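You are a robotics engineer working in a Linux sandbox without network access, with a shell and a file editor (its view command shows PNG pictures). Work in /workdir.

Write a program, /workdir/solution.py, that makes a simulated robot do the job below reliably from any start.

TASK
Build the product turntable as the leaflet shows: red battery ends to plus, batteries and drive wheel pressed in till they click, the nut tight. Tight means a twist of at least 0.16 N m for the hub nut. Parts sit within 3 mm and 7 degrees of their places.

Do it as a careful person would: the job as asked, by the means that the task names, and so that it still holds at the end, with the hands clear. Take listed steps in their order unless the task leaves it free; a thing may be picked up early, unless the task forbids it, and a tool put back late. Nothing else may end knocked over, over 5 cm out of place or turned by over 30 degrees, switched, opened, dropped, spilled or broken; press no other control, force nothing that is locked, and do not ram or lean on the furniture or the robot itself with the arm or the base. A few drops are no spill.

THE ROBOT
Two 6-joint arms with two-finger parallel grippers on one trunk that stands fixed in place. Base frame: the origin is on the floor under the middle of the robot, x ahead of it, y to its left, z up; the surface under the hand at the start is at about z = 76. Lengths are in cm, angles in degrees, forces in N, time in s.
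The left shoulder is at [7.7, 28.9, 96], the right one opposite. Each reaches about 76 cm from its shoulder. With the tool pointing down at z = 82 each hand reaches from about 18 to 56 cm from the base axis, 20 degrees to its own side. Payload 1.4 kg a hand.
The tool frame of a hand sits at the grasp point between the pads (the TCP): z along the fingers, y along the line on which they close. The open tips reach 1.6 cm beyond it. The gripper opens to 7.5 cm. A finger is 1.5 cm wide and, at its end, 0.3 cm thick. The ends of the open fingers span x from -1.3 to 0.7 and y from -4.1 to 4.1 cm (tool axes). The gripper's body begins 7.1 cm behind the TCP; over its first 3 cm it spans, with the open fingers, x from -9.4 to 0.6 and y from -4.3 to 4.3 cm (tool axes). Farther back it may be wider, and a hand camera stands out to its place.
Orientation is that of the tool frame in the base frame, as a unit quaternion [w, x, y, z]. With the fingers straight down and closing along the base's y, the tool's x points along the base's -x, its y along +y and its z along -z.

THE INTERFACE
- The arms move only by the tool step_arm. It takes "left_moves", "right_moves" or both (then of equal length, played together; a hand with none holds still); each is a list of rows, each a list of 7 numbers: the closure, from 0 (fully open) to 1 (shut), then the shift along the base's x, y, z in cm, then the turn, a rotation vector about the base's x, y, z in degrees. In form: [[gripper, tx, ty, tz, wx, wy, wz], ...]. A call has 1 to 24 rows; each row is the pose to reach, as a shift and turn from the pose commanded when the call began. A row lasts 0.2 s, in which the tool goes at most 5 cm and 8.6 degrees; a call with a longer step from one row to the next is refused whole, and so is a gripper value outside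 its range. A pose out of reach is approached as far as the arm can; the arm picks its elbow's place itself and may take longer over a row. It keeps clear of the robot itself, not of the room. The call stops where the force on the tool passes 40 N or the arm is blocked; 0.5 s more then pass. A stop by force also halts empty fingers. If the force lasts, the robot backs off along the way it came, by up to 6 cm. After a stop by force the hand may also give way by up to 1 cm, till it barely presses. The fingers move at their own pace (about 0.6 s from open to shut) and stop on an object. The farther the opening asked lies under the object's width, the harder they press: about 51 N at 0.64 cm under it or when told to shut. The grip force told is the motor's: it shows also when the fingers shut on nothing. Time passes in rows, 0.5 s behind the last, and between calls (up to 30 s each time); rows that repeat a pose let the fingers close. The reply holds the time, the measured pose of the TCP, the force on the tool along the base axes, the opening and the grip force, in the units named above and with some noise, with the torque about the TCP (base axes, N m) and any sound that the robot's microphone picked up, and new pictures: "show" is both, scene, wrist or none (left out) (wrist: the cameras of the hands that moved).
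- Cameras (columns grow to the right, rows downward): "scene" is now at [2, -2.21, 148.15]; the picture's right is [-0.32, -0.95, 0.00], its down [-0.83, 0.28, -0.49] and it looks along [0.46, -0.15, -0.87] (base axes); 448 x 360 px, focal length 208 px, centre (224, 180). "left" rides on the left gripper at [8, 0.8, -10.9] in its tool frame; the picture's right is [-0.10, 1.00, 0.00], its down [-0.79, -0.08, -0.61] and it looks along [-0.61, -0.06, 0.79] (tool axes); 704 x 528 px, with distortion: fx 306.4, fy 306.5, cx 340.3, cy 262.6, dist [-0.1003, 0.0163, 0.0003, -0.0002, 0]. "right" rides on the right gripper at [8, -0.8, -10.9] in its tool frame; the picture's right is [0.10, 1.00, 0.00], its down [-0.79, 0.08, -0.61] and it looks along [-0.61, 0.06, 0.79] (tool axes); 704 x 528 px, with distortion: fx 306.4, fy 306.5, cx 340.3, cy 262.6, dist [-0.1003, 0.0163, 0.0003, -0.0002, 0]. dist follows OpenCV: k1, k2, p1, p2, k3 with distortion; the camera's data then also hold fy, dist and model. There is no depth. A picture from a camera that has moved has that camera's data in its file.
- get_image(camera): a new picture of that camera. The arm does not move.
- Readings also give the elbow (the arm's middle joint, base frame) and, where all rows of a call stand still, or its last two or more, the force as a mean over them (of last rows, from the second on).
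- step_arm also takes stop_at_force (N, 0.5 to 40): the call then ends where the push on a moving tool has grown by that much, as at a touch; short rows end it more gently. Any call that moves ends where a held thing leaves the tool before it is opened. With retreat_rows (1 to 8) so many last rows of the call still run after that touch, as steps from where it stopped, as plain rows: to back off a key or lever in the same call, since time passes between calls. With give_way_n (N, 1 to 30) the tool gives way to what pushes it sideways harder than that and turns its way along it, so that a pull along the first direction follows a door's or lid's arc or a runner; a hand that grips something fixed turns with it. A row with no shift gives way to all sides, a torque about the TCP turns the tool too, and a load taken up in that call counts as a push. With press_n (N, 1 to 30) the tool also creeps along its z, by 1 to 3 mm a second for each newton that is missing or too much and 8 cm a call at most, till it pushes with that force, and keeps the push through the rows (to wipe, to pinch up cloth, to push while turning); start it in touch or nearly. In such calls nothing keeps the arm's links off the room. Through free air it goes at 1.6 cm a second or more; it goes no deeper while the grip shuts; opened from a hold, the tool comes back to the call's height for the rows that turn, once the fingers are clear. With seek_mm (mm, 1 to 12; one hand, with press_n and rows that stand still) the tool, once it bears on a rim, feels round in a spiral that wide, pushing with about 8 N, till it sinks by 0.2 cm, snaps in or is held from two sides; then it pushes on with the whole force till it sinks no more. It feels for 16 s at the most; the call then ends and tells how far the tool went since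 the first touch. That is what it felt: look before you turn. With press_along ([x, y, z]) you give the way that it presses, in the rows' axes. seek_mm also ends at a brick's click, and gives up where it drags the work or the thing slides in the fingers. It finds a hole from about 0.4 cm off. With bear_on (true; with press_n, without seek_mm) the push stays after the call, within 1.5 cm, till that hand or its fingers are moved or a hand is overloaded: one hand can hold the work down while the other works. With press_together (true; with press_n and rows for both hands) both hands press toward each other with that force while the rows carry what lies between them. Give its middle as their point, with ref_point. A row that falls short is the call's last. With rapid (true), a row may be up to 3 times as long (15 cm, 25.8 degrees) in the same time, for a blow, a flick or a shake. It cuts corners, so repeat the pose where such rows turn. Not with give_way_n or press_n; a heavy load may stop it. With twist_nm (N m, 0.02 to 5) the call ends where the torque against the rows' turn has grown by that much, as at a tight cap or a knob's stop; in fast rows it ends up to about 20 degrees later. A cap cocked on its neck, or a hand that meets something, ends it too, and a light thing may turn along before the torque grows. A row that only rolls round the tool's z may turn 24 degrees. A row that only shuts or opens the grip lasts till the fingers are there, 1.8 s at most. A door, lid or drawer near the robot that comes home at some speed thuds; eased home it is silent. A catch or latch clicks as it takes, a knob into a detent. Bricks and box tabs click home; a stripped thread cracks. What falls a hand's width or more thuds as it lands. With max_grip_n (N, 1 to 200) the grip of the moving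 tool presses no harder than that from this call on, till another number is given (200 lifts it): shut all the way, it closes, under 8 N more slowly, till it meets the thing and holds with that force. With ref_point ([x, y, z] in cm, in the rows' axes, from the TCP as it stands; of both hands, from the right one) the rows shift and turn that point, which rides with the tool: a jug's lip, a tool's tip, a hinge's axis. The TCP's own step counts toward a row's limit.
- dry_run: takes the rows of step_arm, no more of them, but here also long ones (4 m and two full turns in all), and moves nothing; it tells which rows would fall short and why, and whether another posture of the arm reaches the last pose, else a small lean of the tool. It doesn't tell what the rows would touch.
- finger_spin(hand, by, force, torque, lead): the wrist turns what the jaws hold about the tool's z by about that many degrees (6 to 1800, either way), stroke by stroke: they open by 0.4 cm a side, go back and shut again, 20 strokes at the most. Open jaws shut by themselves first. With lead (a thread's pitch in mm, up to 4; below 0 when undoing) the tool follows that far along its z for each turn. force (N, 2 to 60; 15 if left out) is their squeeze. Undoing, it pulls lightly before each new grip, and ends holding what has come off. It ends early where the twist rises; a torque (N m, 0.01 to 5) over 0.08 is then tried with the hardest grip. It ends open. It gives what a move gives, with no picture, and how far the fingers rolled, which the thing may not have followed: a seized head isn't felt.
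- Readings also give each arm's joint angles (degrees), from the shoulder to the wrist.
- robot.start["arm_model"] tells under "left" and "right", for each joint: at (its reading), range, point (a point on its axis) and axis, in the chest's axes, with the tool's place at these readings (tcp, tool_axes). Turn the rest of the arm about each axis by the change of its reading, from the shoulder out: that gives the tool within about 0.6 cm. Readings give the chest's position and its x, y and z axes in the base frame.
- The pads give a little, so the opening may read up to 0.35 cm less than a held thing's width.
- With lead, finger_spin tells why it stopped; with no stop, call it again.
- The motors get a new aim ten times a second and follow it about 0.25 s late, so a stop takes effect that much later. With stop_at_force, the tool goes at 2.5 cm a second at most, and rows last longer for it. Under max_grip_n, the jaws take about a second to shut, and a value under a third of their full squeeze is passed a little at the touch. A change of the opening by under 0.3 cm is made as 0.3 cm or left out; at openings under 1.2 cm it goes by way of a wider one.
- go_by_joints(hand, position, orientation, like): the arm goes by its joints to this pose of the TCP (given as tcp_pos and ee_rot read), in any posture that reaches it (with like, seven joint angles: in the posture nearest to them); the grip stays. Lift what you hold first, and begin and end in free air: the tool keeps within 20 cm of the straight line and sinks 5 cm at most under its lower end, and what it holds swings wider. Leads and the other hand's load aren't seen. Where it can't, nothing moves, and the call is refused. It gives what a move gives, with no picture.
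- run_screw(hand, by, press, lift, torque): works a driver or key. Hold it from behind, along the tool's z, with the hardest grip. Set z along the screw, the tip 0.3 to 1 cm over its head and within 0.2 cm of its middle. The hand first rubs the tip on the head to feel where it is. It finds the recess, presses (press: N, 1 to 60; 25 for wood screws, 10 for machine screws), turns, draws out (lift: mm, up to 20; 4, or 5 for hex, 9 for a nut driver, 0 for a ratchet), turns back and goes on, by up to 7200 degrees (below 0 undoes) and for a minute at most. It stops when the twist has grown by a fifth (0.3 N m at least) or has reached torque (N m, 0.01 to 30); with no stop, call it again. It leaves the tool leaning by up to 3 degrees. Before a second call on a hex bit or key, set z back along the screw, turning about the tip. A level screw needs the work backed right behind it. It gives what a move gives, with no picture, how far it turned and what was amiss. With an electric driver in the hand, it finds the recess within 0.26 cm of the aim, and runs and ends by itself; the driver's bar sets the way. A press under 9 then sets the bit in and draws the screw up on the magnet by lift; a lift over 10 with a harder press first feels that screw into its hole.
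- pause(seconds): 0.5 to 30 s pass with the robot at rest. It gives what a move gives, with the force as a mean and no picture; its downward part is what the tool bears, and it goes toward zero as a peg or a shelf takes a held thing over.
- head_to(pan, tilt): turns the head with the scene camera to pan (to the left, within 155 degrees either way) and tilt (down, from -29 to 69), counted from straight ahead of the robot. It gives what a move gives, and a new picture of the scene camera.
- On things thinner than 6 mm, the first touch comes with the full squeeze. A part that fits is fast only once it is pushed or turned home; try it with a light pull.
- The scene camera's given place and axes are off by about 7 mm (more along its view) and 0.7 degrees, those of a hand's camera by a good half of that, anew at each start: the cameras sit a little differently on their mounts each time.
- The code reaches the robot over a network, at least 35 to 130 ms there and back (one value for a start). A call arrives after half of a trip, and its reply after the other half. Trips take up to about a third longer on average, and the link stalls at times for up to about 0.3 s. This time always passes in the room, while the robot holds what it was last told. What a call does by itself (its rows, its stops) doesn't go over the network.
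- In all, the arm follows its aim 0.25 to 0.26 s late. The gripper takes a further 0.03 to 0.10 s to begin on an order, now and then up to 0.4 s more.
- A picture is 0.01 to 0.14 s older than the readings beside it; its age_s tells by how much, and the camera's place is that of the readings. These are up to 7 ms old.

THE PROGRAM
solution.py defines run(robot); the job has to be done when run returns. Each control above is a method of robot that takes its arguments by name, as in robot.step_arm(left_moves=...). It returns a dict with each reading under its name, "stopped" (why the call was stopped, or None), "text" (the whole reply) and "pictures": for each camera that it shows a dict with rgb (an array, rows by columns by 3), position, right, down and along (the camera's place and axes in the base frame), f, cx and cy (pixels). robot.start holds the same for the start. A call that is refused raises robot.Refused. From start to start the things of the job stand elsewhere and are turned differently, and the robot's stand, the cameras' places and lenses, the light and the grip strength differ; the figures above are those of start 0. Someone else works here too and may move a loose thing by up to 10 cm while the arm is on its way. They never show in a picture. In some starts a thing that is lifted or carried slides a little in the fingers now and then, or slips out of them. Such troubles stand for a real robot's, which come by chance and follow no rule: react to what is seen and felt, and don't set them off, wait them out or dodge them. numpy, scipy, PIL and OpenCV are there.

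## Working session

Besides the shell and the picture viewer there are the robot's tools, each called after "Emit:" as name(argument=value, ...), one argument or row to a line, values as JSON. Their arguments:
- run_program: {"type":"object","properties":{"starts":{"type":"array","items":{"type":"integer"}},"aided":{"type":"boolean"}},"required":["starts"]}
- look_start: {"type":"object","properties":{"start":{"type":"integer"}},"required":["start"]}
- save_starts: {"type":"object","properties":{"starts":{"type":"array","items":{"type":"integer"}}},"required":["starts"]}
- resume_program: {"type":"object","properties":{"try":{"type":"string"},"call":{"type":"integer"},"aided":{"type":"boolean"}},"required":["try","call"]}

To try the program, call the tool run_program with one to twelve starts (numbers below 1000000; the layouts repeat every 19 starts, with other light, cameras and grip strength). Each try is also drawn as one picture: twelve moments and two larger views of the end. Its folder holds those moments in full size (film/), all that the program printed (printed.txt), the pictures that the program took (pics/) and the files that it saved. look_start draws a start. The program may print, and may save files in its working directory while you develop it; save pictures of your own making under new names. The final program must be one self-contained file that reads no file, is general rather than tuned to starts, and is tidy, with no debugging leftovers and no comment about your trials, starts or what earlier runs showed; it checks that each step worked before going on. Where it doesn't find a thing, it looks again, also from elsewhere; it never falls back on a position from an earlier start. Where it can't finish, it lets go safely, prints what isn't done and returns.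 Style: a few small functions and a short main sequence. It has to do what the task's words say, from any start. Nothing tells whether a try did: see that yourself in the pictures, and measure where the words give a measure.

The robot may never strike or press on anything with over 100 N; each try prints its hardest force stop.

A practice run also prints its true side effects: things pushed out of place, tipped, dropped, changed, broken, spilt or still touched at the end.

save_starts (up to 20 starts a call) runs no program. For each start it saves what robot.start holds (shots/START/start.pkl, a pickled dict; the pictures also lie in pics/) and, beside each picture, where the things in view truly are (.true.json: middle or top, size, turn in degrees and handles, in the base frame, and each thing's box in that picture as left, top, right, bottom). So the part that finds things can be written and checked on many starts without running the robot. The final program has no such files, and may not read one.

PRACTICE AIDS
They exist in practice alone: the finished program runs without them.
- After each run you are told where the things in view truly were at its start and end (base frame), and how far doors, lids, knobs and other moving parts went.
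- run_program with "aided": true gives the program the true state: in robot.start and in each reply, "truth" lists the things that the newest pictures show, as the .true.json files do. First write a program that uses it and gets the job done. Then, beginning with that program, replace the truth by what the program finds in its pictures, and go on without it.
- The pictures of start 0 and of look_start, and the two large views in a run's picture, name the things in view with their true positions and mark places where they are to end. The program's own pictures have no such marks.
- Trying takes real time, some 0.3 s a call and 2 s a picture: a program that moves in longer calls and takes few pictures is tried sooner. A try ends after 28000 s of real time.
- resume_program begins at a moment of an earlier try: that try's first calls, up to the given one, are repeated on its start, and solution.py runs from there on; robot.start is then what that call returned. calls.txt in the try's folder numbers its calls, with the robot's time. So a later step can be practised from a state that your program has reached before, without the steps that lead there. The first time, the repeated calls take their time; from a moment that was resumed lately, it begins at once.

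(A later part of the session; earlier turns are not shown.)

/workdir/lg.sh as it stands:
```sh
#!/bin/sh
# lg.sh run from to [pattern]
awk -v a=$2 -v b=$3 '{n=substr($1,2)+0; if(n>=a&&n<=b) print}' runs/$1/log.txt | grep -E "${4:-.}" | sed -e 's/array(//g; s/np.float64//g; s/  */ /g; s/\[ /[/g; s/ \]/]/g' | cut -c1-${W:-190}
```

```bash
cd /workdir && W=230 ./lg.sh 046_start136 104 175; cat z3.py pv.py | head -70
```

```text
[106] inspect motor [([30.17, -0.27, 77.29]), [-1. , -0.01, 0.03]), 0.68), ([30.14, -0.3 , 77.33]), [-1. , 0.02, 0.04]), 0.67)]
[108] inspect motor [([30.13, -0.04, 77.19]), [-1. , 0.08, -0.]), 0.61), ([30.05, -0.37, 77.63]), [-1. , 0.07, 0.03]), 0.58), ([30.06, -0.3 , 77.52]), [-1. , 0.08, 0.04]), 0.57)]
[108] readings [(88, (8.7)), (93, (4.7)), (88, (8.7)), (92, (5.5))]
[108] fused [30.05 -0.23 77.47] [-1. 0.01 0.03] 0.69 [([29.7, -2.0, 77.2], 86.0, 90)]
[108] plan motor to 29 left grip 17 take 0.0 end 0.0 total 18.7 direct inf [36.92 -1.75 78.05] [0. 1. 0.]
[111] see_part 0.72 [-0.18 -0.34 -0.26] 0.9
[112] settled 1 [-0.15 0.17 0.04]
[113] see_part 0.7 [-0.01 -0. -0.08] 0.1
[115] settled 2 [-0.05 0.11 -0.05]
[118] settled 2 [-0.12 0.14 -0.13]
[118] at part [0.12 0.14 0.14 -0.29 0.2 0.02] [-0.6 1.1 -0.5]
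[119] width 2.35 2.5
[121] hold 0.69 [-0.05 -0. 0.02 -0. -0. 0.] [-0.1 -0. 1.16]
[123] sink 1.0 [-0.28 0.23 0.54] [-4. 4.6 0.2]
[124] sink 0.5 [-0.01 -0.01 0.33] [2.5 -2.7 -0.3]
[125] sink 0.0 [-0.2 0.14 -0.24] [-3.6 5.6 1.]
[126] sink -0.5 [-0.06 0.04 -0.26] [-4.4 4.9 0.8]
[127] sink -1.0 [-0.06 0. -0.31] [0.4 -1.2 5.4]
[128] sink -1.5 [-0.03 0.02 -0.37] [2.1 -3.3 7.8]
[135] inspect motor [([37.35, -1.57, 77.99]), [-0.03, 1. , -0.01]), 0.73), ([37.65, -1.51, 77.51]), [-0.01, 1. , -0.03]), 0.69), ([37.2 , -1.57, 78.24]), [-0.07, 1. , 0.05]), 0.72)]
[137] inspect motor [([37. , -0.88, 77.51]), [-0.06, 1. , 0.03]), 0.53), ([37.05, -1.31, 78.09]), [-0.02, 1. , 0.01]), 0.6)]
[137] readings [(90, (8.9)), (94, (0.7)), (89, (8.8)), (90, (0.8))]
[137] fused [37.14 -1.56 78.31] [-0.01 1. 0.01] 0.67 [([37.1, -3.0, 78.0], -3.0, 90)]
[137] plan motor to 20 left grip 14 take 2.2 end 1.4 total 12.6 direct 17.7 [36.92 -1.75 78.21] [0.24 0.24 0.94]
[140] see_part 0.43 [-0.24 -0.19 -0.2] 0.0
[142] settled 2 [0.01 -0.01 0.04]
[143] see_part 0.14 [0.04 -0.18 0.02] 0.1
[143] PRINT Trying again: the motor isn't where it was.
[149] base 0.9 [0.18 -0.04 0. 0.05 0.03 0.42]
[151] inspect motor [([37.17, -1.6 , 78.26]), [-0.02, 1. , 0.01]), 0.74), ([37.43, -1.54, 77.8]), [-0.03, 1. , -0.02]), 0.73), ([37.08, -1.57, 78.38]), [-0.08, 1. , 0.05]), 0.69)]
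[153] inspect motor [([37.05, -1.23, 77.91]), [-0.03, 1. , -0.02]), 0.56), ([37.07, -1.55, 78.37]), [-0.01, 1. , -0.02]), 0.57)]
[153] readings [(90, (8.5)), (91, (0.8)), (89, (8.4)), (88, (1.1))]
[153] fused [37.11 -1.58 78.36] [-0.01 1. 0.01] 0.68 [([37.1, -3.0, 78.0], -3.0, 90)]
[153] plan motor to 20 left grip 14 take 3.4 end 1.4 total 13.8 direct 17.6 [36.92 -1.75 78.21] [0.24 0.24 0.94]
[156] see_part 0.49 [-0.2 -0.25 -0.3] 0.8
[158] settled 2 [-0.03 0.1 -0.04]
[159] see_part 0.15 [0. -0.08 -0.01] 0.0
[159] PRINT Trying again: the motor isn't where it was.
[165] base 0.89 [0.01 -0.02 -0. 0.01 -0.03 -0.1]
[167] inspect motor [([37.16, -1.59, 78.17]), [-0.02, 1. , 0.04]), 0.64), ([37.34, -1.66, 77.83]), [-0.02, 1. , 0.04]), 0.6), ([37.25, -1.6 , 78.]), [-0.03, 1. , 0.06]), 0.61)]
[169] inspect motor [([37.18, -1.04, 77.62]), [-0.06, 1. , 0.03]), 0.59), ([37.04, -1.57, 78.36]), [-0. , 1. , -0.02]), 0.55)]
[169] readings [(87, (7.8)), (95, (0.8)), (92, (7.9)), (92, (1.0))]
[169] fused [37.13 -1.58 78.14] [0.02 1. -0.04] 0.59 [([37.1, -3.0, 78.0], -3.0, 90)]
[169] plan motor to 20 left grip 14 take 4.1 end 1.4 total 13.8 direct inf [36.92 -1.75 78.21] [0.24 0.24 0.94]
[172] see_part 0.23 [-0.24 -0.24 -0.08] 0.1
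[172] PRINT Trying again: the motor isn't where it was.
from dv import *
S=source(); d=rundir(sys.argv[1]); rec=records(d); b=S.load_state(None,d+'/state_0.pkl')
for c in map(int,sys.argv[2:]):
    k,a,o=rec[c]; side=[x for x in a if x.endswith('moves')][0][:-6]; arm=b.arms[side=='right']; arm.note(o)
    T=arm.pose; print(c,side,'tcp',T[:3,3],'z',T[:3,2],'x',T[:3,0],'elbow',o[side+'_elbow'],'q',o[side+'_joint angles'],'F',o[side+'_ft_force'],len(a[side+'_moves']),np.array(a[side+'_moves'][-1]))
    P=S.apply(T,S.gripper_corners(arm.width)); print('   min x corner',P[P[:,0].argmin()],'min z',P[P[:,2].argmin()],'cam',(T@arm.mount)[:3,3],'wrist',S.apply(T,arm.chain.wrist_in_tool))
"""pv.py RUN call call ... : tile of the pictures taken at (or next after) these calls"""
from dv import *
d=rundir(sys.argv[1]); rec=records(d); ims=[]
for c in map(int,sys.argv[2:]):
    i=next(i for i in range(c,len(rec)) if rec[i][2].get('pictures'))
    im=cv2.imread(next(iter(rec[i][2]['pictures'].values()))['file']); im=cv2.resize(im,(704,528)); cv2.putText(im,str(i),(8,24),0,.8,(0,255,255),2); ims.append(im)
tile(ims,min(len(ims),int(os.environ.get('C',2))))
```

```bash
cd /workdir && cat src/e_find.py src/b_view.py
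```

```text
# ---------------------------------------------------------------- finding things

Sighting = namedtuple("Sighting", "T quality view")
BOARDS = [(np.array([56, 29]), [1, 0.3, -1]), (np.array([22, 7]), [1, -1.15, 0])]  # sizes and tints


def from_above(view, centre, reach, z, step):
    """The picture laid out on the level z around a centre: points, log colours, and which of them show."""
    steps = np.arange(-reach, reach, step)
    points = np.stack([*np.meshgrid(centre[0] + steps, centre[1] + steps), np.full((len(steps),) * 2, z)], -1)
    local = apply(inv(view.T), points)
    uv = view.pixels(local)
    steep = np.minimum(local[..., 2], view.T[2, 3] - z) > 0.5 * norm(local, axis=2)
    return points, np.log(view.sample(uv) + 15), view.shows(uv) & steep


def spots(view, colour, radius, z, centre, reach, count):
    """The places on the level z where a patch of this colour and radius stands out most."""
    step = np.clip(radius / 4, 0.2, 0.6)
    points, colours, shown = from_above(view, centre, reach, z, step)
    size, shown = radius / step, shown.astype(np.float32)
    tint = (colours @ colour).astype(np.float32) * shown
    near, far = (cv2.GaussianBlur(tint, (0, 0), s * size) / (cv2.GaussianBlur(shown, (0, 0), s * size) + 1e-4) for s in (0.6, 1.3))
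    strength = (near - far) * shown
    peaks = (strength == cv2.dilate(strength, np.ones((int(2 * size) + 3,) * 2))) & (strength > 0.04)
    order = np.argsort(-strength[peaks])[:count]
    return points[peaks][order], strength[peaks][order]


def ranked(view, model, guesses, reach):
    """The guesses, each slid over the picture by up to reach cm to where it suits best; the most promising first."""
    scored = []
    for T in guesses:
        pixels = reach * view.f[0] / norm(T[:3, 3] - view.T[:3, 3])
        shift, score = best_shift(view, T, model(apply(inv(T), view.T[:3, 3])), 2 * round(pixels / 2 + 0.5))
        scored.append((score, slid(view, T, shift)))
    return [T for score, T in sorted(scored, key=lambda entry: -entry[0]) if score > 0.2]


def best_of(fits):
    return max(fits, key=lambda fit: fit[1], default=(None, 0.0))


def fit_part(views, shape, T, slack, **options):
    T, quality = fit_pose(views, shape.edges, T, slack, **options)
    return T, quality * max(shape.likeness(view, T) for view in views)


def merit(shape, sighting):
    """Of two postures that fit about as well, the one that explains more edges is the better, or else the upright one."""
    return sighting.quality * len(shape.edges(apply(inv(sighting.T), sighting.view.T[:3, 3]))) ** 0.4 * (1 + 0.01 * sighting.T[2, 2])


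def sightings(view, kind, centre, reach, level, tries=3):
    """What looks like this kind of part near a centre, lying about on that level."""
    shape, mark, found = kind.shape, kind.mark, []
    places, strengths = spots(view, mark.colour, mark.radius, level + mark.height, centre, reach, mark.candidates)
    for place in [*places[strengths > mark.least], np.r_[centre[:2], level + mark.height]]:
        ray = unit(place - view.T[:3, 3])
        marks = [place + ray * (level + shape.resting_height(axis) + mark.offset * axis[2] - place[2]) / ray[2] for axis in kind.postures]
        guesses = ranked(view, shape.edges, [along(p - mark.offset * axis, axis) for p, axis in zip(marks, kind.postures)], mark.slide)
        fits = [Sighting(*fit_part([view], shape, T, [0.3, 0.3, 0.3, 6, 6, 6], reaches=(4, 3, 2)), view)
                for T in guesses[:tries] if shape.likeness(view, T, 8) > 0.3]
        found += sorted(fits, key=lambda fit: merit(shape, fit))[-1:]
    return [sighting for sighting in found if sighting.quality > 0.25]


def firmness(sighting):
    """A sighting fixes a place well across its ray and poorly along it."""
    ray = unit((sighting.T - sighting.view.T)[:3, 3])
    return np.eye(3) - 0.7 * np.outer(ray, ray)


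def off_ray(sighting, point):
    return norm(firmness(sighting) @ (sighting.T[:3, 3] - point))


def agreed(sighting, others, shape):
    """How well the other sightings bear this one out, and its pose moved to where their rays meet."""
    point = sighting.T[:3, 3]
    for _ in range(2):
        near = sorted((s for s in others if s is sighting or off_ray(s, point) < 0.9 + shape.radius / 4), key=lambda s: -s.quality)
        weights = [firmness(s) @ firmness(s) * s.quality ** 2 for s in near]
        point = np.linalg.solve(sum(weights), sum(W @ s.T[:3, 3] for W, s in zip(weights, near)))
    return sum(s.quality for s in near[:3]) + sighting.quality, pose(point, sighting.T[:3, :3])


def refit(view, shape, T, slide, slack, tilts=()):
    """The pose of a shape that lies within about slide cm of T in the picture, and the quality of that fit."""
    guesses = [T] + ranked(view, shape.edges, [T] + [T @ turned(tilt) for tilt in tilts], slide)[:3]
    return best_of(fit_part([view], shape, guess, slack, prior=guess, reaches=(4, 3, 2, 2)) for guess in guesses)


def fused(seen, views, shape):
    """The pose that the views bear out best of those in which a part was seen, either end first, and its quality.
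    Each view is turned by what it takes for its ray to meet the others."""
    slack, views = [0.3, 0.3, 0.3, 8, 8, 8], [copy(view) for view in views]
    readings = [[Sighting(*refit(view, shape, lead.T @ turned(X * flip), 1.2, slack), view) for view in views] for lead in seen for flip in (0, 180)]
    log('readings', [(round(float(angle(r[0].T[:3, 2], Z))), round(sum(merit(shape, s) for s in r), 1)) for r in readings])
    seen = sorted(max(readings, key=lambda reading: sum(merit(shape, s) for s in reading)), key=lambda s: -s.quality)
    seen = [s for s in seen if s.quality >= 0.6 * seen[0].quality]
    point = agreed(seen[0], seen, shape)[1][:3, 3]
    for sighting in seen:
        eye = sighting.view.T[:3, 3]
        sighting.view.T = pose(eye, swing(sighting.T[:3, 3] - eye, point - eye) @ sighting.view.T[:3, :3])
    return best_of(fit_part([s.view for s in seen], shape, pose(point, T[:3, :3]), slack, reaches=(4, 3, 2, 2)) for T, _, _ in seen)


def base_spots(view, product, centre, reach):
    """The two places at which a disc of the product's size and colour stands out best from what lies all around it."""
    colour, height = (WHITE, 4.9) if product.covered() else (DARK, 1.5)
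    places, _, shown = from_above(view, centre, reach, LEVEL + height, 1)
    places, found = places[shown], []
    inside, outside = (view.project(places[:, None] + np.vstack([ring(r, 0, 2) for r in radii])) for radii in ((3, 5.5, 7.4), (10.2,)))
    inside, outside = (np.where(view.shows(uv), np.log(view.sample(uv) + 15) @ colour, np.nan) for uv in (inside, outside))
    whole = (np.isnan(inside).mean(1) < 0.5) & (np.isnan(outside).mean(1) < 0.55)
    places, inside, outside = places[whole], inside[whole], outside[whole]
    score = np.nanmean(inside, 1) - np.nanmean(outside, 1) + np.nanpercentile(inside, 35, 1) - np.nanpercentile(outside, 70, 1)
    while len(found) < 2 and score.max(initial=0) > 0.3:
        found.append(places[score.argmax()] - Z * height)
        score[norm(places - found[-1], axis=1) < 11] = 0
    return found


def find_base(view, product, guesses, reach):
    """The base's pose in a hand camera's picture, and the quality of that fit."""
    guesses = [moved(T, (T - view.T)[:3, 3] * farther) for T in guesses for farther in (0, 0.05, -0.05)]
    fit = None, 0.0
    for T in ranked(view, product.edges, guesses, reach)[:4]:
        if fit[1] < 0.7:
            T, quality = fit_pose([view], product.edges, T, [2, 2, 2, 6, 6, 6], (6, 6, 4, 3, 2, 2))
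            shown = in_picture(view, T, product.edges(apply(inv(T), view.T[:3, 3])))[2].mean()
            fit = best_of([fit, (T, quality * min(1, shown / 0.45))])
    return fit


def search_base(view, product, centre, reach):
    places = base_spots(view, product, centre, reach)
    return find_base(view, product, [pose(place, rot(Z * turn)) for place in places for turn in range(0, 360, 8)], 1.8)


def find_rectangle(points, tint, size):
    """The pose of the rectangle of this size along whose edges a picture from above has most tint inside against outside."""
    tint, scored = tint.filled(np.ma.median(tint)).astype(np.float32), []
    tint = tint.clip(*np.percentile(tint, (25, 99)))
    for R in (rot(Z * turn) for turn in np.arange(0, 180, 1.5)):
        depth = (size / 2 - abs((points - points.mean((0, 1))) @ R)[..., :2]).min(-1)
        inside, outside = (abs(depth - middle) < 0.7 for middle in (0.7, -0.7))
        score = cv2.filter2D(tint, -1, inside / inside.sum() - outside / outside.sum(), borderType=cv2.BORDER_REPLICATE)
        scored.append((pose(points.reshape(-1, 3)[score.argmax()], R), score.max()))
    return best_of(scored)[0]


def find_boards(views, centre):
    """Points of the work board with their distance from its edge, and points of the ribbed parts board that lies on it."""
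    layers = [from_above(view, centre, 38, LEVEL, 0.4) for view in views]
    colours = np.ma.median(np.ma.array([c for _, c, _ in layers], mask=[np.dstack([~shown] * 3) for _, _, shown in layers]), 0)
    points, spread = layers[0][0], layers[0][0][::3, ::3].reshape(-1, 3)
    depths = [(size / 2 - abs(apply(inv(find_rectangle(points, (colours * tint).sum(2), size)), spread))[:, :2]).min(1) for size, tint in BOARDS]
    return (spread[depths[0] > 0], depths[0][depths[0] > 0]), spread[depths[1] > 0] + Z * 0.6


# ---------------------------------------------------------------- pictures and edge fitting

# A colour is the RGB direction in which a face stands out from what lies around it.
LIGHT, DARK, ANY = np.full(3, 0.33), np.full(3, -0.33), np.zeros(3)
WHITE, RED, YELLOW, GOLD, TEAL = np.array([[-0.1, 0.3, 0.6], [0.7, -0.6, -0.1], [0.3, 0.4, -0.7], [0.5, 0.15, -0.7], [-0.7, 0.2, 0.5]])


class View:
    """One picture with its lens and the camera's pose T."""

    def __init__(self, picture, gains=1.0):
        self.rgb = picture["rgb"]
        self.smooth = cv2.GaussianBlur((self.rgb * gains).astype(np.float32), (0, 0), 0.6)
        axes = np.array([picture["right"], picture["down"], picture["along"]]).T
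        self.T = pose(picture["position"], Rotation.from_matrix(axes).as_matrix())
        self.f = np.array([picture["f"], picture.get("fy", picture["f"])])
        self.centre = np.array([picture["cx"], picture["cy"]])
        self.k = picture.get("dist", (0.0, 0.0))
        self.hidden = np.zeros(self.rgb.shape[:2], np.uint8)

    def _bulge(self, xy):
        r2 = np.minimum((xy ** 2).sum(-1, keepdims=True), 4.0)
        return 1 + self.k[0] * r2 + self.k[1] * r2 ** 2

    def pixels(self, in_camera):
        xy = in_camera[..., :2] / np.maximum(in_camera[..., 2:], 0.2)
        return xy * self._bulge(xy) * self.f + self.centre

    def project(self, points):
        return self.pixels(apply(inv(self.T), points))

    def rays(self, uv):
        xy = bent = (np.asarray(uv, float) - self.centre) / self.f
        for _ in range(8):
            xy = bent / self._bulge(xy)
        return unit(np.concatenate([xy, np.ones_like(xy[..., :1])], -1)) @ self.T[:3, :3].T

    def at_height(self, uv, z):
        ray, eye = self.rays(uv), self.T[:3, 3]
        return eye + ray * (z - eye[2]) / np.minimum(ray[..., 2:], -1e-3)

    def shows(self, uv, border=4):
        height, width = self.hidden.shape
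        u, v = np.clip(np.rint(np.moveaxis(uv, -1, 0)), -1, 9999).astype(int)
        inside = (u >= border) & (u < width - border) & (v >= border) & (v < height - border)
        return inside & (self.hidden[v.clip(0, height - 1), u.clip(0, width - 1)] == 0)

    def sample(self, uv, image=None):
        image = self.smooth if image is None else image
        flat = np.asarray(uv, np.float32).reshape(-1, 2)
        grid = np.resize(flat, (len(flat) // 512 + 1, 512, 2))
        values = cv2.remap(image, grid, None, cv2.INTER_LINEAR, borderMode=cv2.BORDER_REPLICATE)
        return values.reshape(-1, *image.shape[2:])[:len(flat)].reshape(*np.shape(uv)[:-1], *image.shape[2:])

    def hide(self, points, margin=3):
        hull = cv2.convexHull(np.rint(self.project(points).clip(-3000, 3000)).astype(np.int32))
        cv2.fillConvexPoly(self.hidden, hull, 1)
        cv2.polylines(self.hidden, [hull], True, 1, 2 * margin + 1)


def edge(points, tangent, inward, contrast):
    """Edge samples as rows of: point, tangent, way into the face, the face's colour against its outside."""
    return np.hstack(np.broadcast_arrays(np.atleast_2d(points), tangent, inward, contrast)).astype(float)


def line_edge(a, b, inward, contrast, step=0.2):
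    a, b = np.asarray(a, float), np.asarray(b, float)
    count = max(1, round(norm(b - a) / step) - 1)
    return edge(np.linspace(a, b, count + 2)[1:-1], unit(b - a), inward, contrast)


def circle_edge(centre, radius, contrast, step=0.25):
    turn = np.linspace(0, 2 * np.pi, max(12, int(2 * np.pi * radius / step)), endpoint=False)
    out = np.c_[np.cos(turn), np.sin(turn), 0 * turn]
    return edge(centre + radius * out, np.cross(Z, out), -out, contrast)


def rectangle_edge(x0, x1, y0, y1, z, contrast):
    return np.vstack([line_edge([x0, y0, z], [x1, y0, z], Y, contrast), line_edge([x0, y1, z], [x1, y1, z], -Y, contrast),
                      line_edge([x0, y0, z], [x0, y1, z], X, contrast), line_edge([x1, y0, z], [x1, y1, z], -X, contrast)])


def placed(T, edges):
    R = T[:3, :3].T
    return np.hstack([apply(T, edges[:, :3]), edges[:, 3:6] @ R, edges[:, 6:9] @ R, edges[:, 9:]])


def box(x0, x1, y0, y1, z0, z1, T=np.eye(4)):
    """A solid as (pose of its middle, half sizes, whether it is round about its z)."""
    low, high = np.array([x0, y0, z0]), np.array([x1, y1, z1])
    return T @ pose((low + high) / 2), abs(high - low) / 2, False


def drum(radius, z0, z1, T=np.eye(4)):
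    return T @ pose(Z * (z0 + z1) / 2), np.array([radius, radius, (z1 - z0) / 2]), True


def solids_at(T, solids):
    return [(T @ S, half, is_round) for S, half, is_round in solids]


def occluded(points, eye, solids):
    """Which points the solids hide from the eye."""
    result = np.zeros(len(points), bool)
    for T, half, is_round in solids:
        start = (points - T[:3, 3]) @ T[:3, :3]
        way = unit((eye - points) @ T[:3, :3]) + 1e-9
        ends = np.sort([(-half - start) / way, (half - start) / way], axis=0)
        near, far = ends[0].max(1), ends[1].min(1)
        if is_round:
            a, b = (way[:, :2] ** 2).sum(1), (way * start)[:, :2].sum(1)
            root = np.sqrt(np.maximum(b * b - a * ((start[:, :2] ** 2).sum(1) - half[0] ** 2), 0))
            near, far = np.maximum(near, (-b - root) / a), np.minimum(far, (-b + root) / a)
        result |= far > np.maximum(near, 0) + 0.1
    return result


def in_picture(view, T, edges):
    """Pixels of the edge samples, their inward normals, and which of them can be seen."""
    edges = placed(inv(view.T) @ T, edges)
    uv = view.pixels(edges[:, :3])
    tangent = unit(view.pixels(edges[:, :3] + 0.01 * edges[:, 3:6]) - uv)
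    normal = tangent[:, ::-1] * [1, -1]
    normal *= np.sign(((view.pixels(edges[:, :3] + 0.01 * edges[:, 6:9]) - uv) * normal).sum(1))[:, None]
    return uv, normal, view.shows(uv) & (edges[:, 2] > 2)


def edge_response(view, uv, normal, contrast, offsets):
    """How strongly each sample's edge shows at each offset along its normal."""
    spots = uv[:, None] + np.r_[offsets[0] - 1, offsets[0] - 0.5, offsets, offsets[-1] + 0.5, offsets[-1] + 1][:, None] * normal[:, None]
    side = (normal[:, ::-1] * [1, -1])[:, None]
    profile = sum(view.sample(spots + k * side) for k in (-1.2, 0, 1.2)) / 3
    rise = profile[:, 4:] - profile[:, :-4]
    return np.where(contrast.any(1)[:, None], (rise * contrast[:, None]).sum(2), norm(rise, axis=2) / 1.73)


def match_edges(view, T, edges, reach):
    """For the samples that show: their points, the pixels found, the normals and a weight."""
    uv, normal, seen = in_picture(view, T, edges)
    uv, normal, edges = uv[seen], normal[seen], edges[seen]
    offsets = np.arange(-reach, reach + 0.25, 0.5)
    response = edge_response(view, uv, normal, edges[:, 9:], offsets)
    before, here, after = response[:, :-2], response[:, 1:-1], response[:, 2:]
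    peaks = np.where((here >= before) & (here > after) & (here > 3), here, 0)
    pick = np.arange(len(uv)), (np.sqrt(peaks) * np.exp(-0.5 * (offsets[1:-1] / reach) ** 2)).argmax(1)
    curve = np.minimum(before[pick] - 2 * here[pick] + after[pick], -1e-6)
    shift = offsets[1:-1][pick[1]] + np.clip(0.25 * (before[pick] - after[pick]) / curve, -0.5, 0.5)
    return edges[:, :3], uv + shift[:, None] * normal, normal, peaks[pick] / (peaks[pick] + 10)


def fit_pose(views, model, T, slack, reaches=(6, 4, 3, 2, 2), prior=None):
    """Fit a model's edges to the pictures. slack: how far each part of the pose may leave the prior.
    Returns the pose and the share of the visible edge samples that lie on a clear edge of the picture."""
    prior, slack = T if prior is None else prior, np.asarray(slack, float)
    for reach in reaches:
        found = [(v, *match_edges(v, T, model(apply(inv(T), v.T[:3, 3])), reach)) for v in views]
        weight = np.concatenate([f[4] for f in found])
        if len(weight) < 8:
            return T, 0.0

        def misfit(T):
            return np.concatenate([((v.project(apply(T, p)) - uv) * n).sum(1) for v, p, uv, n, _ in found])

        for _ in range(3):
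            error = misfit(T)
            J = np.array([misfit(nudged(T, s)) - error for s in np.eye(6) * 0.01]).T / 0.01
            w = weight / (1 + (error / (0.25 * reach)) ** 2)
            step = np.linalg.solve(J.T * w @ J + np.diag(slack ** -2), gap(T, prior) / slack ** 2 - J.T @ (w * error))
            T = nudged(T, step)
    return T, float(np.mean(np.exp(-(misfit(T) / 1.1) ** 4) * np.minimum(weight / 0.55, 1) ** 2))


def best_shift(view, T, edges, reach):
    """The shift of the whole outline in the picture that lays it best on the picture's edges, and its score."""
    uv, normal, seen = in_picture(view, T, edges)
    keep = np.flatnonzero(seen)[::max(1, seen.sum() // 250)]
    if len(keep) < 8:
        return np.zeros(2), 0.0
    steps = np.arange(-reach, reach + 1, 2.0)
    shifts = np.stack(np.meshgrid(steps, steps), -1).reshape(-1, 1, 2)
    rise = view.sample(uv[keep] + shifts + 1.5 * normal[keep]) - view.sample(uv[keep] + shifts - 1.5 * normal[keep])
    contrast = edges[keep, 9:]
    response = np.where(contrast.any(1), (rise * contrast).sum(2), norm(rise, axis=2) / 1.73)
    score = (np.tanh(response / 25) * view.shows(uv[keep] + shifts)).mean(1)
    return shifts[score.argmax(), 0], score.max()


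def slid(view, T, shift):
    """T turned about the camera so that it appears shifted by so many pixels."""
    eye, uv = view.T[:3, 3], view.project(T[:3, 3])
    return pose(eye, swing(view.rays(uv), view.rays(uv + shift))) @ pose(-eye) @ T
```

```bash
cd /workdir && C=3 python3 pv.py 046_start136 135 140 143 159 172 187 && cat in1.py t60.py dv.py
```

```text
"""in1.py kind runglob... : redo the inspections of a kind with the current source and compare the axis with the truth"""
from dv import *
import re
S=source(); Z=S.Z; LAST=[]; S.log=lambda *a:LAST.append(a)
name=sys.argv[1]; kind=next(k for k in S.PARTS if k.name==name); ims=[]
def views_at(d,calls):
    rec=records(d); b=S.load_state(None,d+'/state_0.pkl'); out={}
    for i,(k,a,o) in enumerate(rec):
        if 'left_tcp_pos' in o:
            last=o
        if i in calls and k=='get_image':
            for arm in b.arms: arm.note(last)
            arm=b.arms[a['camera']=='right']; v=view_of(S,o,arm.side,arm.gains)
            v.q,v.width,v.arm=arm.q,arm.width,arm; arm.place_view(v); v.i=i; v.truth=o.get('truth',[]); out[i]=v
    return out
lo,hi=map(int,os.environ.get('CALLS','0,99999').split(','))
for d in sorted(sum((glob.glob(f'runs/{g}') for g in sys.argv[2:]),[])):
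    if not os.path.exists(d+'/state_0.pkl'): continue
    groups=[]; cur=[]
    for l in open(d+'/log.txt'):
        m=re.match(r'\[(\d+)\] (inspect|fused) (.*)',l)
        if not m: continue
        if m[2]=='inspect': cur.append((int(m[1]),m[3].startswith(name)))
        else:
            p=re.match(r'\[([^\]]*)\] \[([^\]]*)\] ([\d.]+)',m[3])
            if cur and cur[0][1] and p and lo<=cur[0][0]<=hi: groups.append(([c for c,_ in cur],np.array(p[1].split(),float),np.array(p[2].split(),float),p[3]))
            cur=[]
    V=views_at(d,{c for g in groups[:int(os.environ.get('N',9))] for c in g[0]})
    for calls,target,axis,q0 in groups[:int(os.environ.get('N',9))]:
        views=[V[c] for c in calls]; seen=[]; level=target[2]-kind.shape.resting_height(axis)
        tt=[t for v in views for t in v.truth if t['name']==name and S.norm(np.array(t['centre'])[:2]-target[:2])<4]
        for v in views:
            found=[s for s in S.sightings(v,kind,target,5+kind.shape.radius,level,8) if S.off_ray(s,target)<2.5]
            seen+=sorted(found,key=lambda s:S.off_ray(s,target)/5-s.quality)[:1]
        T,q=S.fused(seen,views,kind.shape) if seen else (None,0)
        tilt=None if T is None else round(float(S.angle(T[:3,2],Z)))
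        tt=tt[0]['tilt'] if tt else None
        print(d[5:],calls,'true',tt,'was %.0f'%S.angle(axis,Z),q0,'now',tilt,'%.2f'%q,'z %.2f>%.2f'%(target[2],0 if T is None else T[2,3]),[(round(float(S.angle(s.T[:3,2],Z))),round(s.quality,2)) for s in seen],'***' if tt is not None and (tilt is None or abs(tilt-tt)>8) else '',LAST[-1][1] if os.environ.get("R") and LAST else "",flush=True)
        if os.environ.get('DRAW'):
            for s in seen: ims.append(draw(S,s.view,s.T,kind.shape.edges(S.apply(S.inv(s.T),s.view.T[:3,3])),sc=float(os.environ['DRAW']),half=165/float(os.environ['DRAW'])))
if ims: tile(ims[:16],min(4,len(ims)))
import os,pickle
os.environ['REPLAY']='1'
exec(open('solution.py').read())
rec=[]
with open('runs/044_start124/calls.pkl','rb') as f:
    while True:
        try: rec.append(pickle.load(f))
        except EOFError: break
b=load_state(None,'runs/039_start124/state_3.pkl'); arm=b.arms[0]
arm.note(rec[0][2]); G=moved(arm.pose,[-3,20,6]); print('limits',arm.chain.limits.T,'joints for G',arm.joints(G),arm.within_limits(G))
for r in rec[3:]:
    arm.note(r[2]); builtins.print((arm.pose-G)[:3,3],arm.q-arm.within_limits(G))
"""dev vision helpers"""
from rp import *
def view_of(S,o,side,gains=1.0): return S.View(with_rgb(o)['pictures'][side],gains)
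def draw(S,view,T,edges,sc=4,half=60,centre=None,col=(255,0,255),im=None):
    uv,n,seen=S.in_picture(view,T,edges); c=np.rint(view.project(T[:3,3]) if centre is None else centre).astype(int)
    if im is None:
        M=np.array([[sc,0,-(c[0]-half)*sc],[0,sc,-(c[1]-half)*sc]],float)
        im=cv2.warpAffine(view.rgb[...,::-1].copy(),M,(int(2*half*sc),)*2,flags=cv2.INTER_CUBIC)
    for p,s in zip(uv,seen):
        if s: cv2.circle(im,tuple(np.rint((p-c+half)*sc).astype(int)),1,col,-1)
    return im
def tile(ims,cols,out='v/a.png'):
    ims=list(ims)
    while len(ims)%cols: ims.append(ims[0]*0)
    cv2.imwrite(out,np.vstack([np.hstack(ims[i:i+cols]) for i in range(0,len(ims),cols)]))
def run_views(S,d,state):
    """calibrated hand views of a recorded run"""
    rec=records(d); b=S.load_state(None,state); views=[]; truth=None
    for i,(k,a,o) in enumerate(rec):
        if 'left_tcp_pos' in o:
            for arm in b.arms: arm.note(o)
        if k=='get_image' and a['camera']!='scene':
            arm=b.arms[a['camera']=='right']; v=view_of(S,o,arm.side,arm.gains)
            v.q,v.width,v.arm,v.gains=arm.q,arm.width,arm,arm.gains; arm.place_view(v); v.i=i; v.tool=arm.pose; v.truth=o.get('truth',[]); views.append(v)
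    return b,views
def truth_of(v,name): return [np.array(t['centre']) for t in v.truth if t['name']==name]
```

View /workdir/v/a.png

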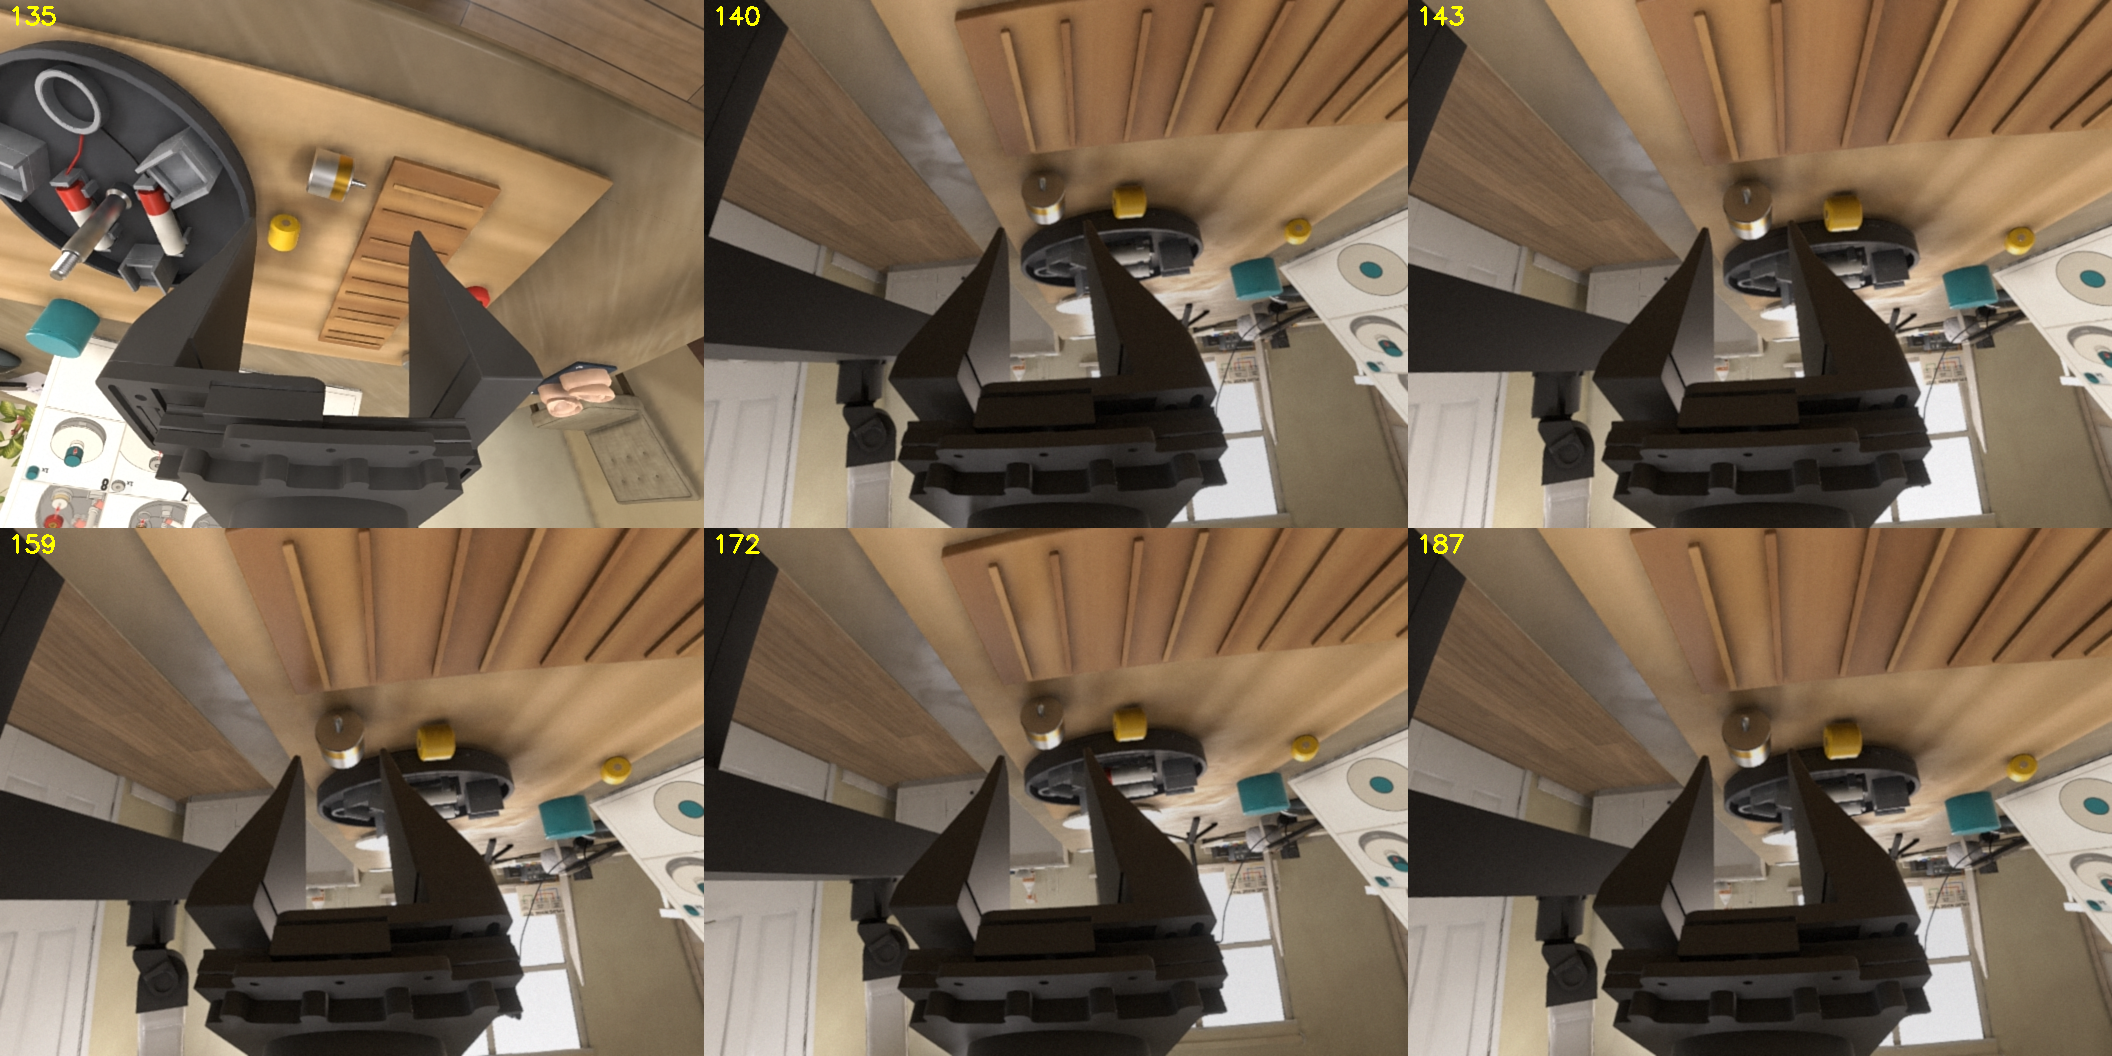

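```bash
cd /workdir && cat src/d_models.py; cat dev.py
```

```text
# ---------------------------------------------------------------- the parts

# For each kind of face: how its edges stand out (None: they don't), and the tint that it passes by a threshold.
FACES = {"white": (WHITE, -YELLOW, -0.17), "steel": (ANY, -YELLOW, -0.19),
         "red": (RED, RED, 0.36), "yellow": (YELLOW, YELLOW, 0.46), "gold": (GOLD, YELLOW, 0.42), "teal": (TEAL, -RED, 0.06),
         "brass": (-RED, -RED, -0.55), "dot": (-YELLOW, ANY, -1), "hole": (DARK, ANY, -1), "hollow": (TEAL + DARK, ANY, -1), "bore": (ANY, ANY, -1),
         "plain": (ANY, ANY, -1), "unseen": (None, ANY, -1)}


class Shape:
    """A solid of revolution about z. Its profile runs from the bottom to the top as (radius, height, the face that follows)."""

    def __init__(self, key_face, *profile):
        self.key_face = key_face
        self.profile = np.array([p[:2] for p in profile], float)
        self.faces = [p[2] for p in profile[:-1]]
        self.shiny = "steel" in self.faces
        self.ways = unit(np.diff(self.profile, axis=0))
        self.radius, self.bottom, self.top = self.profile[:, 0].max(), self.profile[0, 1], self.profile[-1, 1]
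        self.solids = [drum(a[0] - 0.03, a[1], b[1]) for a, b in zip(self.profile, self.profile[1:]) if a[0] == b[0]]
        self.points = np.vstack([ring(r, z, 0.9) for r, z in self.profile if r > 0])

    def among(self, solids):
        """The same shape, partly hidden by these solids."""
        shape = copy(self)
        shape.solids = self.solids + solids
        return shape

    def resting_height(self, axis):
        """How far the shape's lowest point lies under its middle when its z points this way."""
        return (self.profile @ [norm(axis[:2]), -axis[2]]).max()

    def edges(self, eye):
        found = [e for i in range(len(self.faces)) for e in self._outline(i, eye)]
        found = np.vstack(found + [e for i in range(1, len(self.faces)) for e in self._circle(i, eye)])
        return found[~occluded(found[:, :3], eye, self.solids)]

    def _normals(self, i, points):
        return unit(points * [1, 1, 0]) * self.ways[i, 1] - Z * self.ways[i, 0]

    def _facing(self, i, points, eye):
        return dot(self._normals(i, points), unit(eye - points))

    def _circle(self, i, eye):
        points = ring(*self.profile[i], 0.2)
        out = unit(points * [1, 1, 0])
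        back, on = (out * r + Z * z for r, z in (-self.ways[i - 1], self.ways[i]))
        before, after = self._facing(i - 1, points, eye), self._facing(i, points, eye)
        below, above = (FACES[face][0] for face in self.faces[i - 1:i + 1])
        cases = [((before > 0) & (after <= 0), back, below), ((after > 0) & (before <= 0), on, above)]
        if self.faces[i - 1] != self.faces[i] and below is not None and above is not None:
            cases.append(((before > 0.15) & (after > 0.15), on, (above - below) / max(1, norm(above - below))))
        return [edge(points, np.cross(Z, out), way, colour)[seen] for seen, way, colour in cases if colour is not None]

    def _outline(self, i, eye):
        (r0, z0), (r1, z1), (dr, dz), colour = self.profile[i], self.profile[i + 1], self.ways[i], FACES[self.faces[i]][0]
        cosine = (r0 + dr * (eye[2] - z0) / max(dz, 1e-6)) / max(norm(eye[:2]), 1e-6)
        if colour is None or z1 - z0 < 0.25 or abs(cosine) > 0.98:
            return []
        sides = [heading(np.degrees(np.arctan2(eye[1], eye[0]) + s * np.arccos(cosine))) for s in (1, -1)]
        return [line_edge(out * r0 + Z * z0, out * r1 + Z * z1, Z * dr - out * dz, colour, 0.16) for out in sides]

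    def likeness(self, view, T, key_samples=0):
        """From 0 to 1: how well the picture's colours suit the shape at T, and how much of it and of its key face shows.
        Steel is grey only where it mirrors what is above it."""
        eye, passed, shown = apply(inv(T), view.T[:3, 3]), {}, []
        for i, face in enumerate(self.faces):
            a, b = self.profile[i:i + 2]
            if norm(b - a) > 0.3:
                points = np.vstack([ring(*(a + (b - a) * share), 0.3) for share in (0.3, 0.7)])
                facing = self._facing(i, points, eye)
                grey = (2 * facing[:, None] * self._normals(i, points) - unit(eye - points)) @ T[2, :3] > 0.15
                uv = view.project(apply(T, points[(facing > 0.25) & (grey | (face != "steel")) & ~occluded(points, eye, self.solids)]))
                shown += list(view.shows(uv))
                colours, (_, tint, least) = view.sample(uv[view.shows(uv)]), FACES[face]
                faded = least * np.clip((colours.mean(1) / 70) ** 2, 0.4, 1)
                passed.setdefault(face, []).extend(np.log(colours + 15) @ tint > np.minimum(least, faded))
        shares = [np.mean(p) / 0.75 for p in passed.values() if len(p) > 5]
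        return min(shares + [1, (len(passed[self.key_face]) + 1) / (key_samples + 1)]) * min(1, np.sum(shown) / (0.75 * len(shown) + 1))


BATTERY = Shape("red", (0, -2.5, "plain"), (0.5, -2.5, "white"), (0.7, -2.48, "white"), (0.7, 1.0, "red"), (0.7, 2.38, "red"),
                (0.5, 2.4, "unseen"), (0, 2.4))
MOTOR = Shape("gold", (0, -1.05, "steel"), (1.25, -1.05, "steel"), (1.25, 0.2, "gold"), (1.25, 0.93, "steel"), (1.22, 1.05, "steel"),
              (0.19, 1.05, "plain"), (0.19, 2.1, "plain"), (0, 2.25))
WHEEL = Shape("red", (0, -0.55, "brass"), (0.65, -0.55, "red"), (1.08, -0.55, "red"), (1.35, -0.28, "red"), (1.35, 0.28, "red"),
              (1.08, 0.55, "red"), (0.65, 0.55, "brass"), (0, 0.55))
ROLLER = Shape("yellow", (0, -0.9, "dot"), (0.3, -0.9, "yellow"), (0.88, -0.9, "yellow"), (1, -0.78, "yellow"), (1, 0.78, "yellow"),
               (0.88, 0.9, "yellow"), (0.3, 0.9, "dot"), (0, 0.9))
PLATTER = Shape("white", (0, -1.45, "unseen"), (4.6, -1.45, "unseen"), (4.6, -0.43, "unseen"), (8.5, -0.43, "white"), (8.5, -0.03, "white"),
                (2.2, -0.03, "plain"), (2.2, 1.45, "plain"), (1.2, 1.45, "unseen"), (0.8, 1.45, "white"), (0.63, 1.45, "hole"), (0, 1.45))
NUT = Shape("steel", (0, -0.75, "bore"), (0.45, -0.75, "steel"), (0.9, -0.75, "plain"), (0.9, -0.25, "steel"), (1.46, -0.25, "plain"),
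            (1.46, 0.6, "steel"), (1.32, 0.75, "steel"), (0.43, 0.75, "bore"), (0, 0.75))
PLINTH = Shape("teal", (0, -2.15, "hollow"), (2.26, -2.15, "teal"), (2.7, -2.15, "teal"), (2.7, 2.08, "teal"), (2.63, 2.15, "teal"), (0, 2.15))

BAYS = [pose([-1.2, y, 0]) for y in (2.71, -2.71)]
POCKETS = [pose(heading(turn) * 6.01, rot(Z * turn)) for turn in (61.9, 180, -61.9)]
MOTOR_RING = X * 5.98


class Product:
    """The turntable's base with the parts fitted to it so far. Its x points the way of the batteries' plus ends."""

    def __init__(self):
        self.pose, self.fitted = None, []
        self.solids = [drum(0.6, 0, 6.3), drum(0.42, 0, 7.7), drum(1.6, 0, 1.65, pose(MOTOR_RING))]
        edges = [circle_edge(Z * 2, 8.5, DARK, 0.36), circle_edge(Z * 2, 8.11, DARK, 0.36), circle_edge(Z * 7.9, 0.3, ANY),
                 circle_edge(MOTOR_RING + Z * 1.69, 1.27, DARK), circle_edge(MOTOR_RING + Z * 1.69, 1.6, LIGHT)]
        self.outer_rim = len(edges[0])
        blocks = [(T, 2.59, 2.92, -0.61, 0.61, 2.41) for T in BAYS]
        blocks += [(T, 1.49, 2.11, *y, 1.96) for T in BAYS for y in ((0.75, 1.06), (-1.06, -0.75))]
        blocks += [block for T in POCKETS for block in ((T, -1.32, 1.32, 1.11, 1.37, 3.52), (T, 1.05, 1.32, -1.11, 1.11, 2.93))]
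        for T, *sizes, top in blocks:
            for side in (T, T @ turned(Z * 180)):
                self.solids.append(box(*sizes, 0, top, side))
                edges.append(placed(side, rectangle_edge(*sizes, top, LIGHT)))
        for T in BAYS:
            edges += [placed(T, rectangle_edge(-2.3, 0.72, -0.56, 0.56, 1.25, WHITE)), placed(T, rectangle_edge(0.72, 2.3, -0.51, 0.51, 1.25, RED))]
        self.solids += [box(-1.32, 1.32, -1.37, 1.37, 0, 2.5, T) for T in POCKETS]
        self.bare_edges = np.vstack(edges)
        self.bare_points = np.vstack([self.bare_edges[::2, :3]] + [ring(0.6, z, 1) for z in np.arange(2, 8.5, 0.98)])

    def edges(self, eye):
        found, solids = self.bare_edges, self.solids + [s for shape, T in self.fitted for s in solids_at(T, shape.solids)]
        near_rim = (np.arange(len(found)) < self.outer_rim) & (((eye - found[:, :3]) * found[:, 6:9]).sum(1) < 0)
        found = np.vstack([found[~near_rim]] + [placed(T, shape.edges(apply(inv(T), eye))) for shape, T in self.fitted if shape is PLATTER])
        return found[~occluded(found[:, :3], eye, solids)]

    def covered(self):
        return any(shape is PLATTER for shape, _ in self.fitted)

    def points(self):
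        return apply(self.pose, np.vstack([self.bare_points] + [apply(T, shape.points) for shape, T in self.fitted]))


# ================================================================ development only
import pickle, time, builtins, os
np.set_printoptions(suppress=True,precision=2,linewidth=200)
REPLAY=os.environ.get('REPLAY')
LOG=None if REPLAY else open('log.txt','w')
SPY=[]
def log(*a): builtins.print(f'[{SPY[0].n if SPY else 0}]',*a,file=LOG,flush=True)
TRUTH={}
def _strip(o):
    o=dict(o)
    if o.get('pictures'): o['pictures']={k:{a:b for a,b in p.items() if a!='rgb'} for k,p in o['pictures'].items()}
    return o
QUIET=('time_s','left joints','right joints','stops so far','left_','right_','chest','head pan','picture','Picture','truth')
class Halt(BaseException): pass
class Spy:
    def __init__(s,r):
        s.r=r; s.n=0; s.start=r.start; s.Refused=r.Refused; s.take(r.start); SPY[:]=[s]
        s.f=None if REPLAY else open('calls.pkl','wb')
        s.save('start',{},r.start)
    def save(s,k,a,o):
        if s.f: pickle.dump((k,a,_strip(o)),s.f); s.f.flush()
    def take(s,o):
        if o.get('truth'):
            for n in {t['name'] for t in o['truth']}: TRUTH[n]=[t for t in o['truth'] if t['name']==n]
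    def __getattr__(s,k):
        def f(**a):
            if not REPLAY and (os.path.exists('/workdir/STOP') or os.path.exists('STOP')): raise Halt()
            try: o=getattr(s.r,k)(**a)
            except s.Refused as e:
                s.save(k,a,{'refused':str(e)}); log('REFUSED',k,e); raise
            s.n+=1; s.take(o); s.save(k,a,o)
            extra=[l for l in o.get('text','').split('\n') if l.strip() and not l.startswith(QUIET)]
            if (o.get('stopped') or extra) and k!='get_image': log('>>',k,o.get('stopped'),' / '.join(extra)[:400])
            return o
        return f
_look=Arm.look
def look(self):
    v=_look(self); v.n=self.robot.n; v.side=self.side; v.gains=self.gains; REPLAY and VIEWS.append(v); return v
Arm.look=look
VIEWS=[]

def save_state(b,tag):
    arms=[{k:v for k,v in a.__dict__.items() if k not in('robot','other','reply')} for a in b.arms]
    names={id(k.shape):i for i,k in enumerate(PARTS)}
    for a in arms: a['chain']=a['chain'].__dict__
    if not REPLAY: pickle.dump(dict(arms=arms,board=b.board,ribs=b.ribs,base=b.product.pose,fitted=[(names[id(s)],T) for s,T in b.product.fitted],loose=[(names[id(p.shape)],p.pose) for p in b.loose]),open(f'state_{tag}.pkl','wb'))
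    log('STATE',tag,'call',b.robot.n,'cpu %.0f'%time.process_time(),'wall %.0f'%(time.time()-T0))
T0=time.time()
def load_state(robot,path):
    d=pickle.load(open(path,'rb')); b=Bench.__new__(Bench); b.robot=robot; b.product=Product(); b.board=d.get('board'); b.ribs=d.get('ribs',NOTHING)
    b.arms=[Arm.__new__(Arm) for _ in range(2)]
    for a,o,s in zip(b.arms,b.arms[::-1],d['arms']):
        c=Chain.__new__(Chain); c.__dict__.update(s['chain']); a.aim_known=True; a.__dict__.update(s); a.chain=c; a.robot=robot; a.other=o; a.columns=np.vstack([ring(r, z, 2) + a.chain.foot * [1, y, 0] for r, y in ((6.5, 1), (9, -1)) for z in range(86, 112, 2)]+ [[PLATFORM_FRONT - 0.5, y, PLATFORM_TOP - 0.5] for y in range(-45, 46, 2)])
    b.product.pose=d['base']; b.product.fitted=[(PARTS[i].shape,T) for i,T in d['fitted']]; b.loose=[]
    for i,T in d['loose']: b.loose.append(Part(PARTS[i])); b.loose[-1].pose=T
    return b
def rel_truth(name):
    if 'turntable base' not in TRUTH: return ''
    B=TRUTH['turntable base'][0]; R=rot(Z*B['yaw'])
    return [(R.T@(np.array(t['centre'])-B['centre'])+Z*3.9,t.get('tilt'))+((round((t['yaw']-B['yaw'])%180),) if name=='roller' and t.get('yaw') is not None else ()) for t in TRUTH.get(name,[]) if norm(np.array(t['centre'])[:2]-B['centre'][:2])<9]
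def tr(*names,near=None): return [(t['centre'],t['yaw'],t['tilt']) for n in names for t in TRUTH.get(n,[]) if near is None or norm(t['centre']-near)<4]
def print(*a): builtins.print(*a); log('PRINT',*a)
_fit_next,_tighten,_run=fit_next,tighten,run
def fit_next(bench,seat):
    save_state(bench,len(bench.product.fitted)); return _fit_next(bench,seat)
def tighten(bench,seat):
    save_state(bench,'nut'); return _tighten(bench,seat)
def run(robot):
    try: _run(Spy(robot))
    except Halt: log('HALTED')
    except Exception:
        import traceback; log(traceback.format_exc()); raise
```

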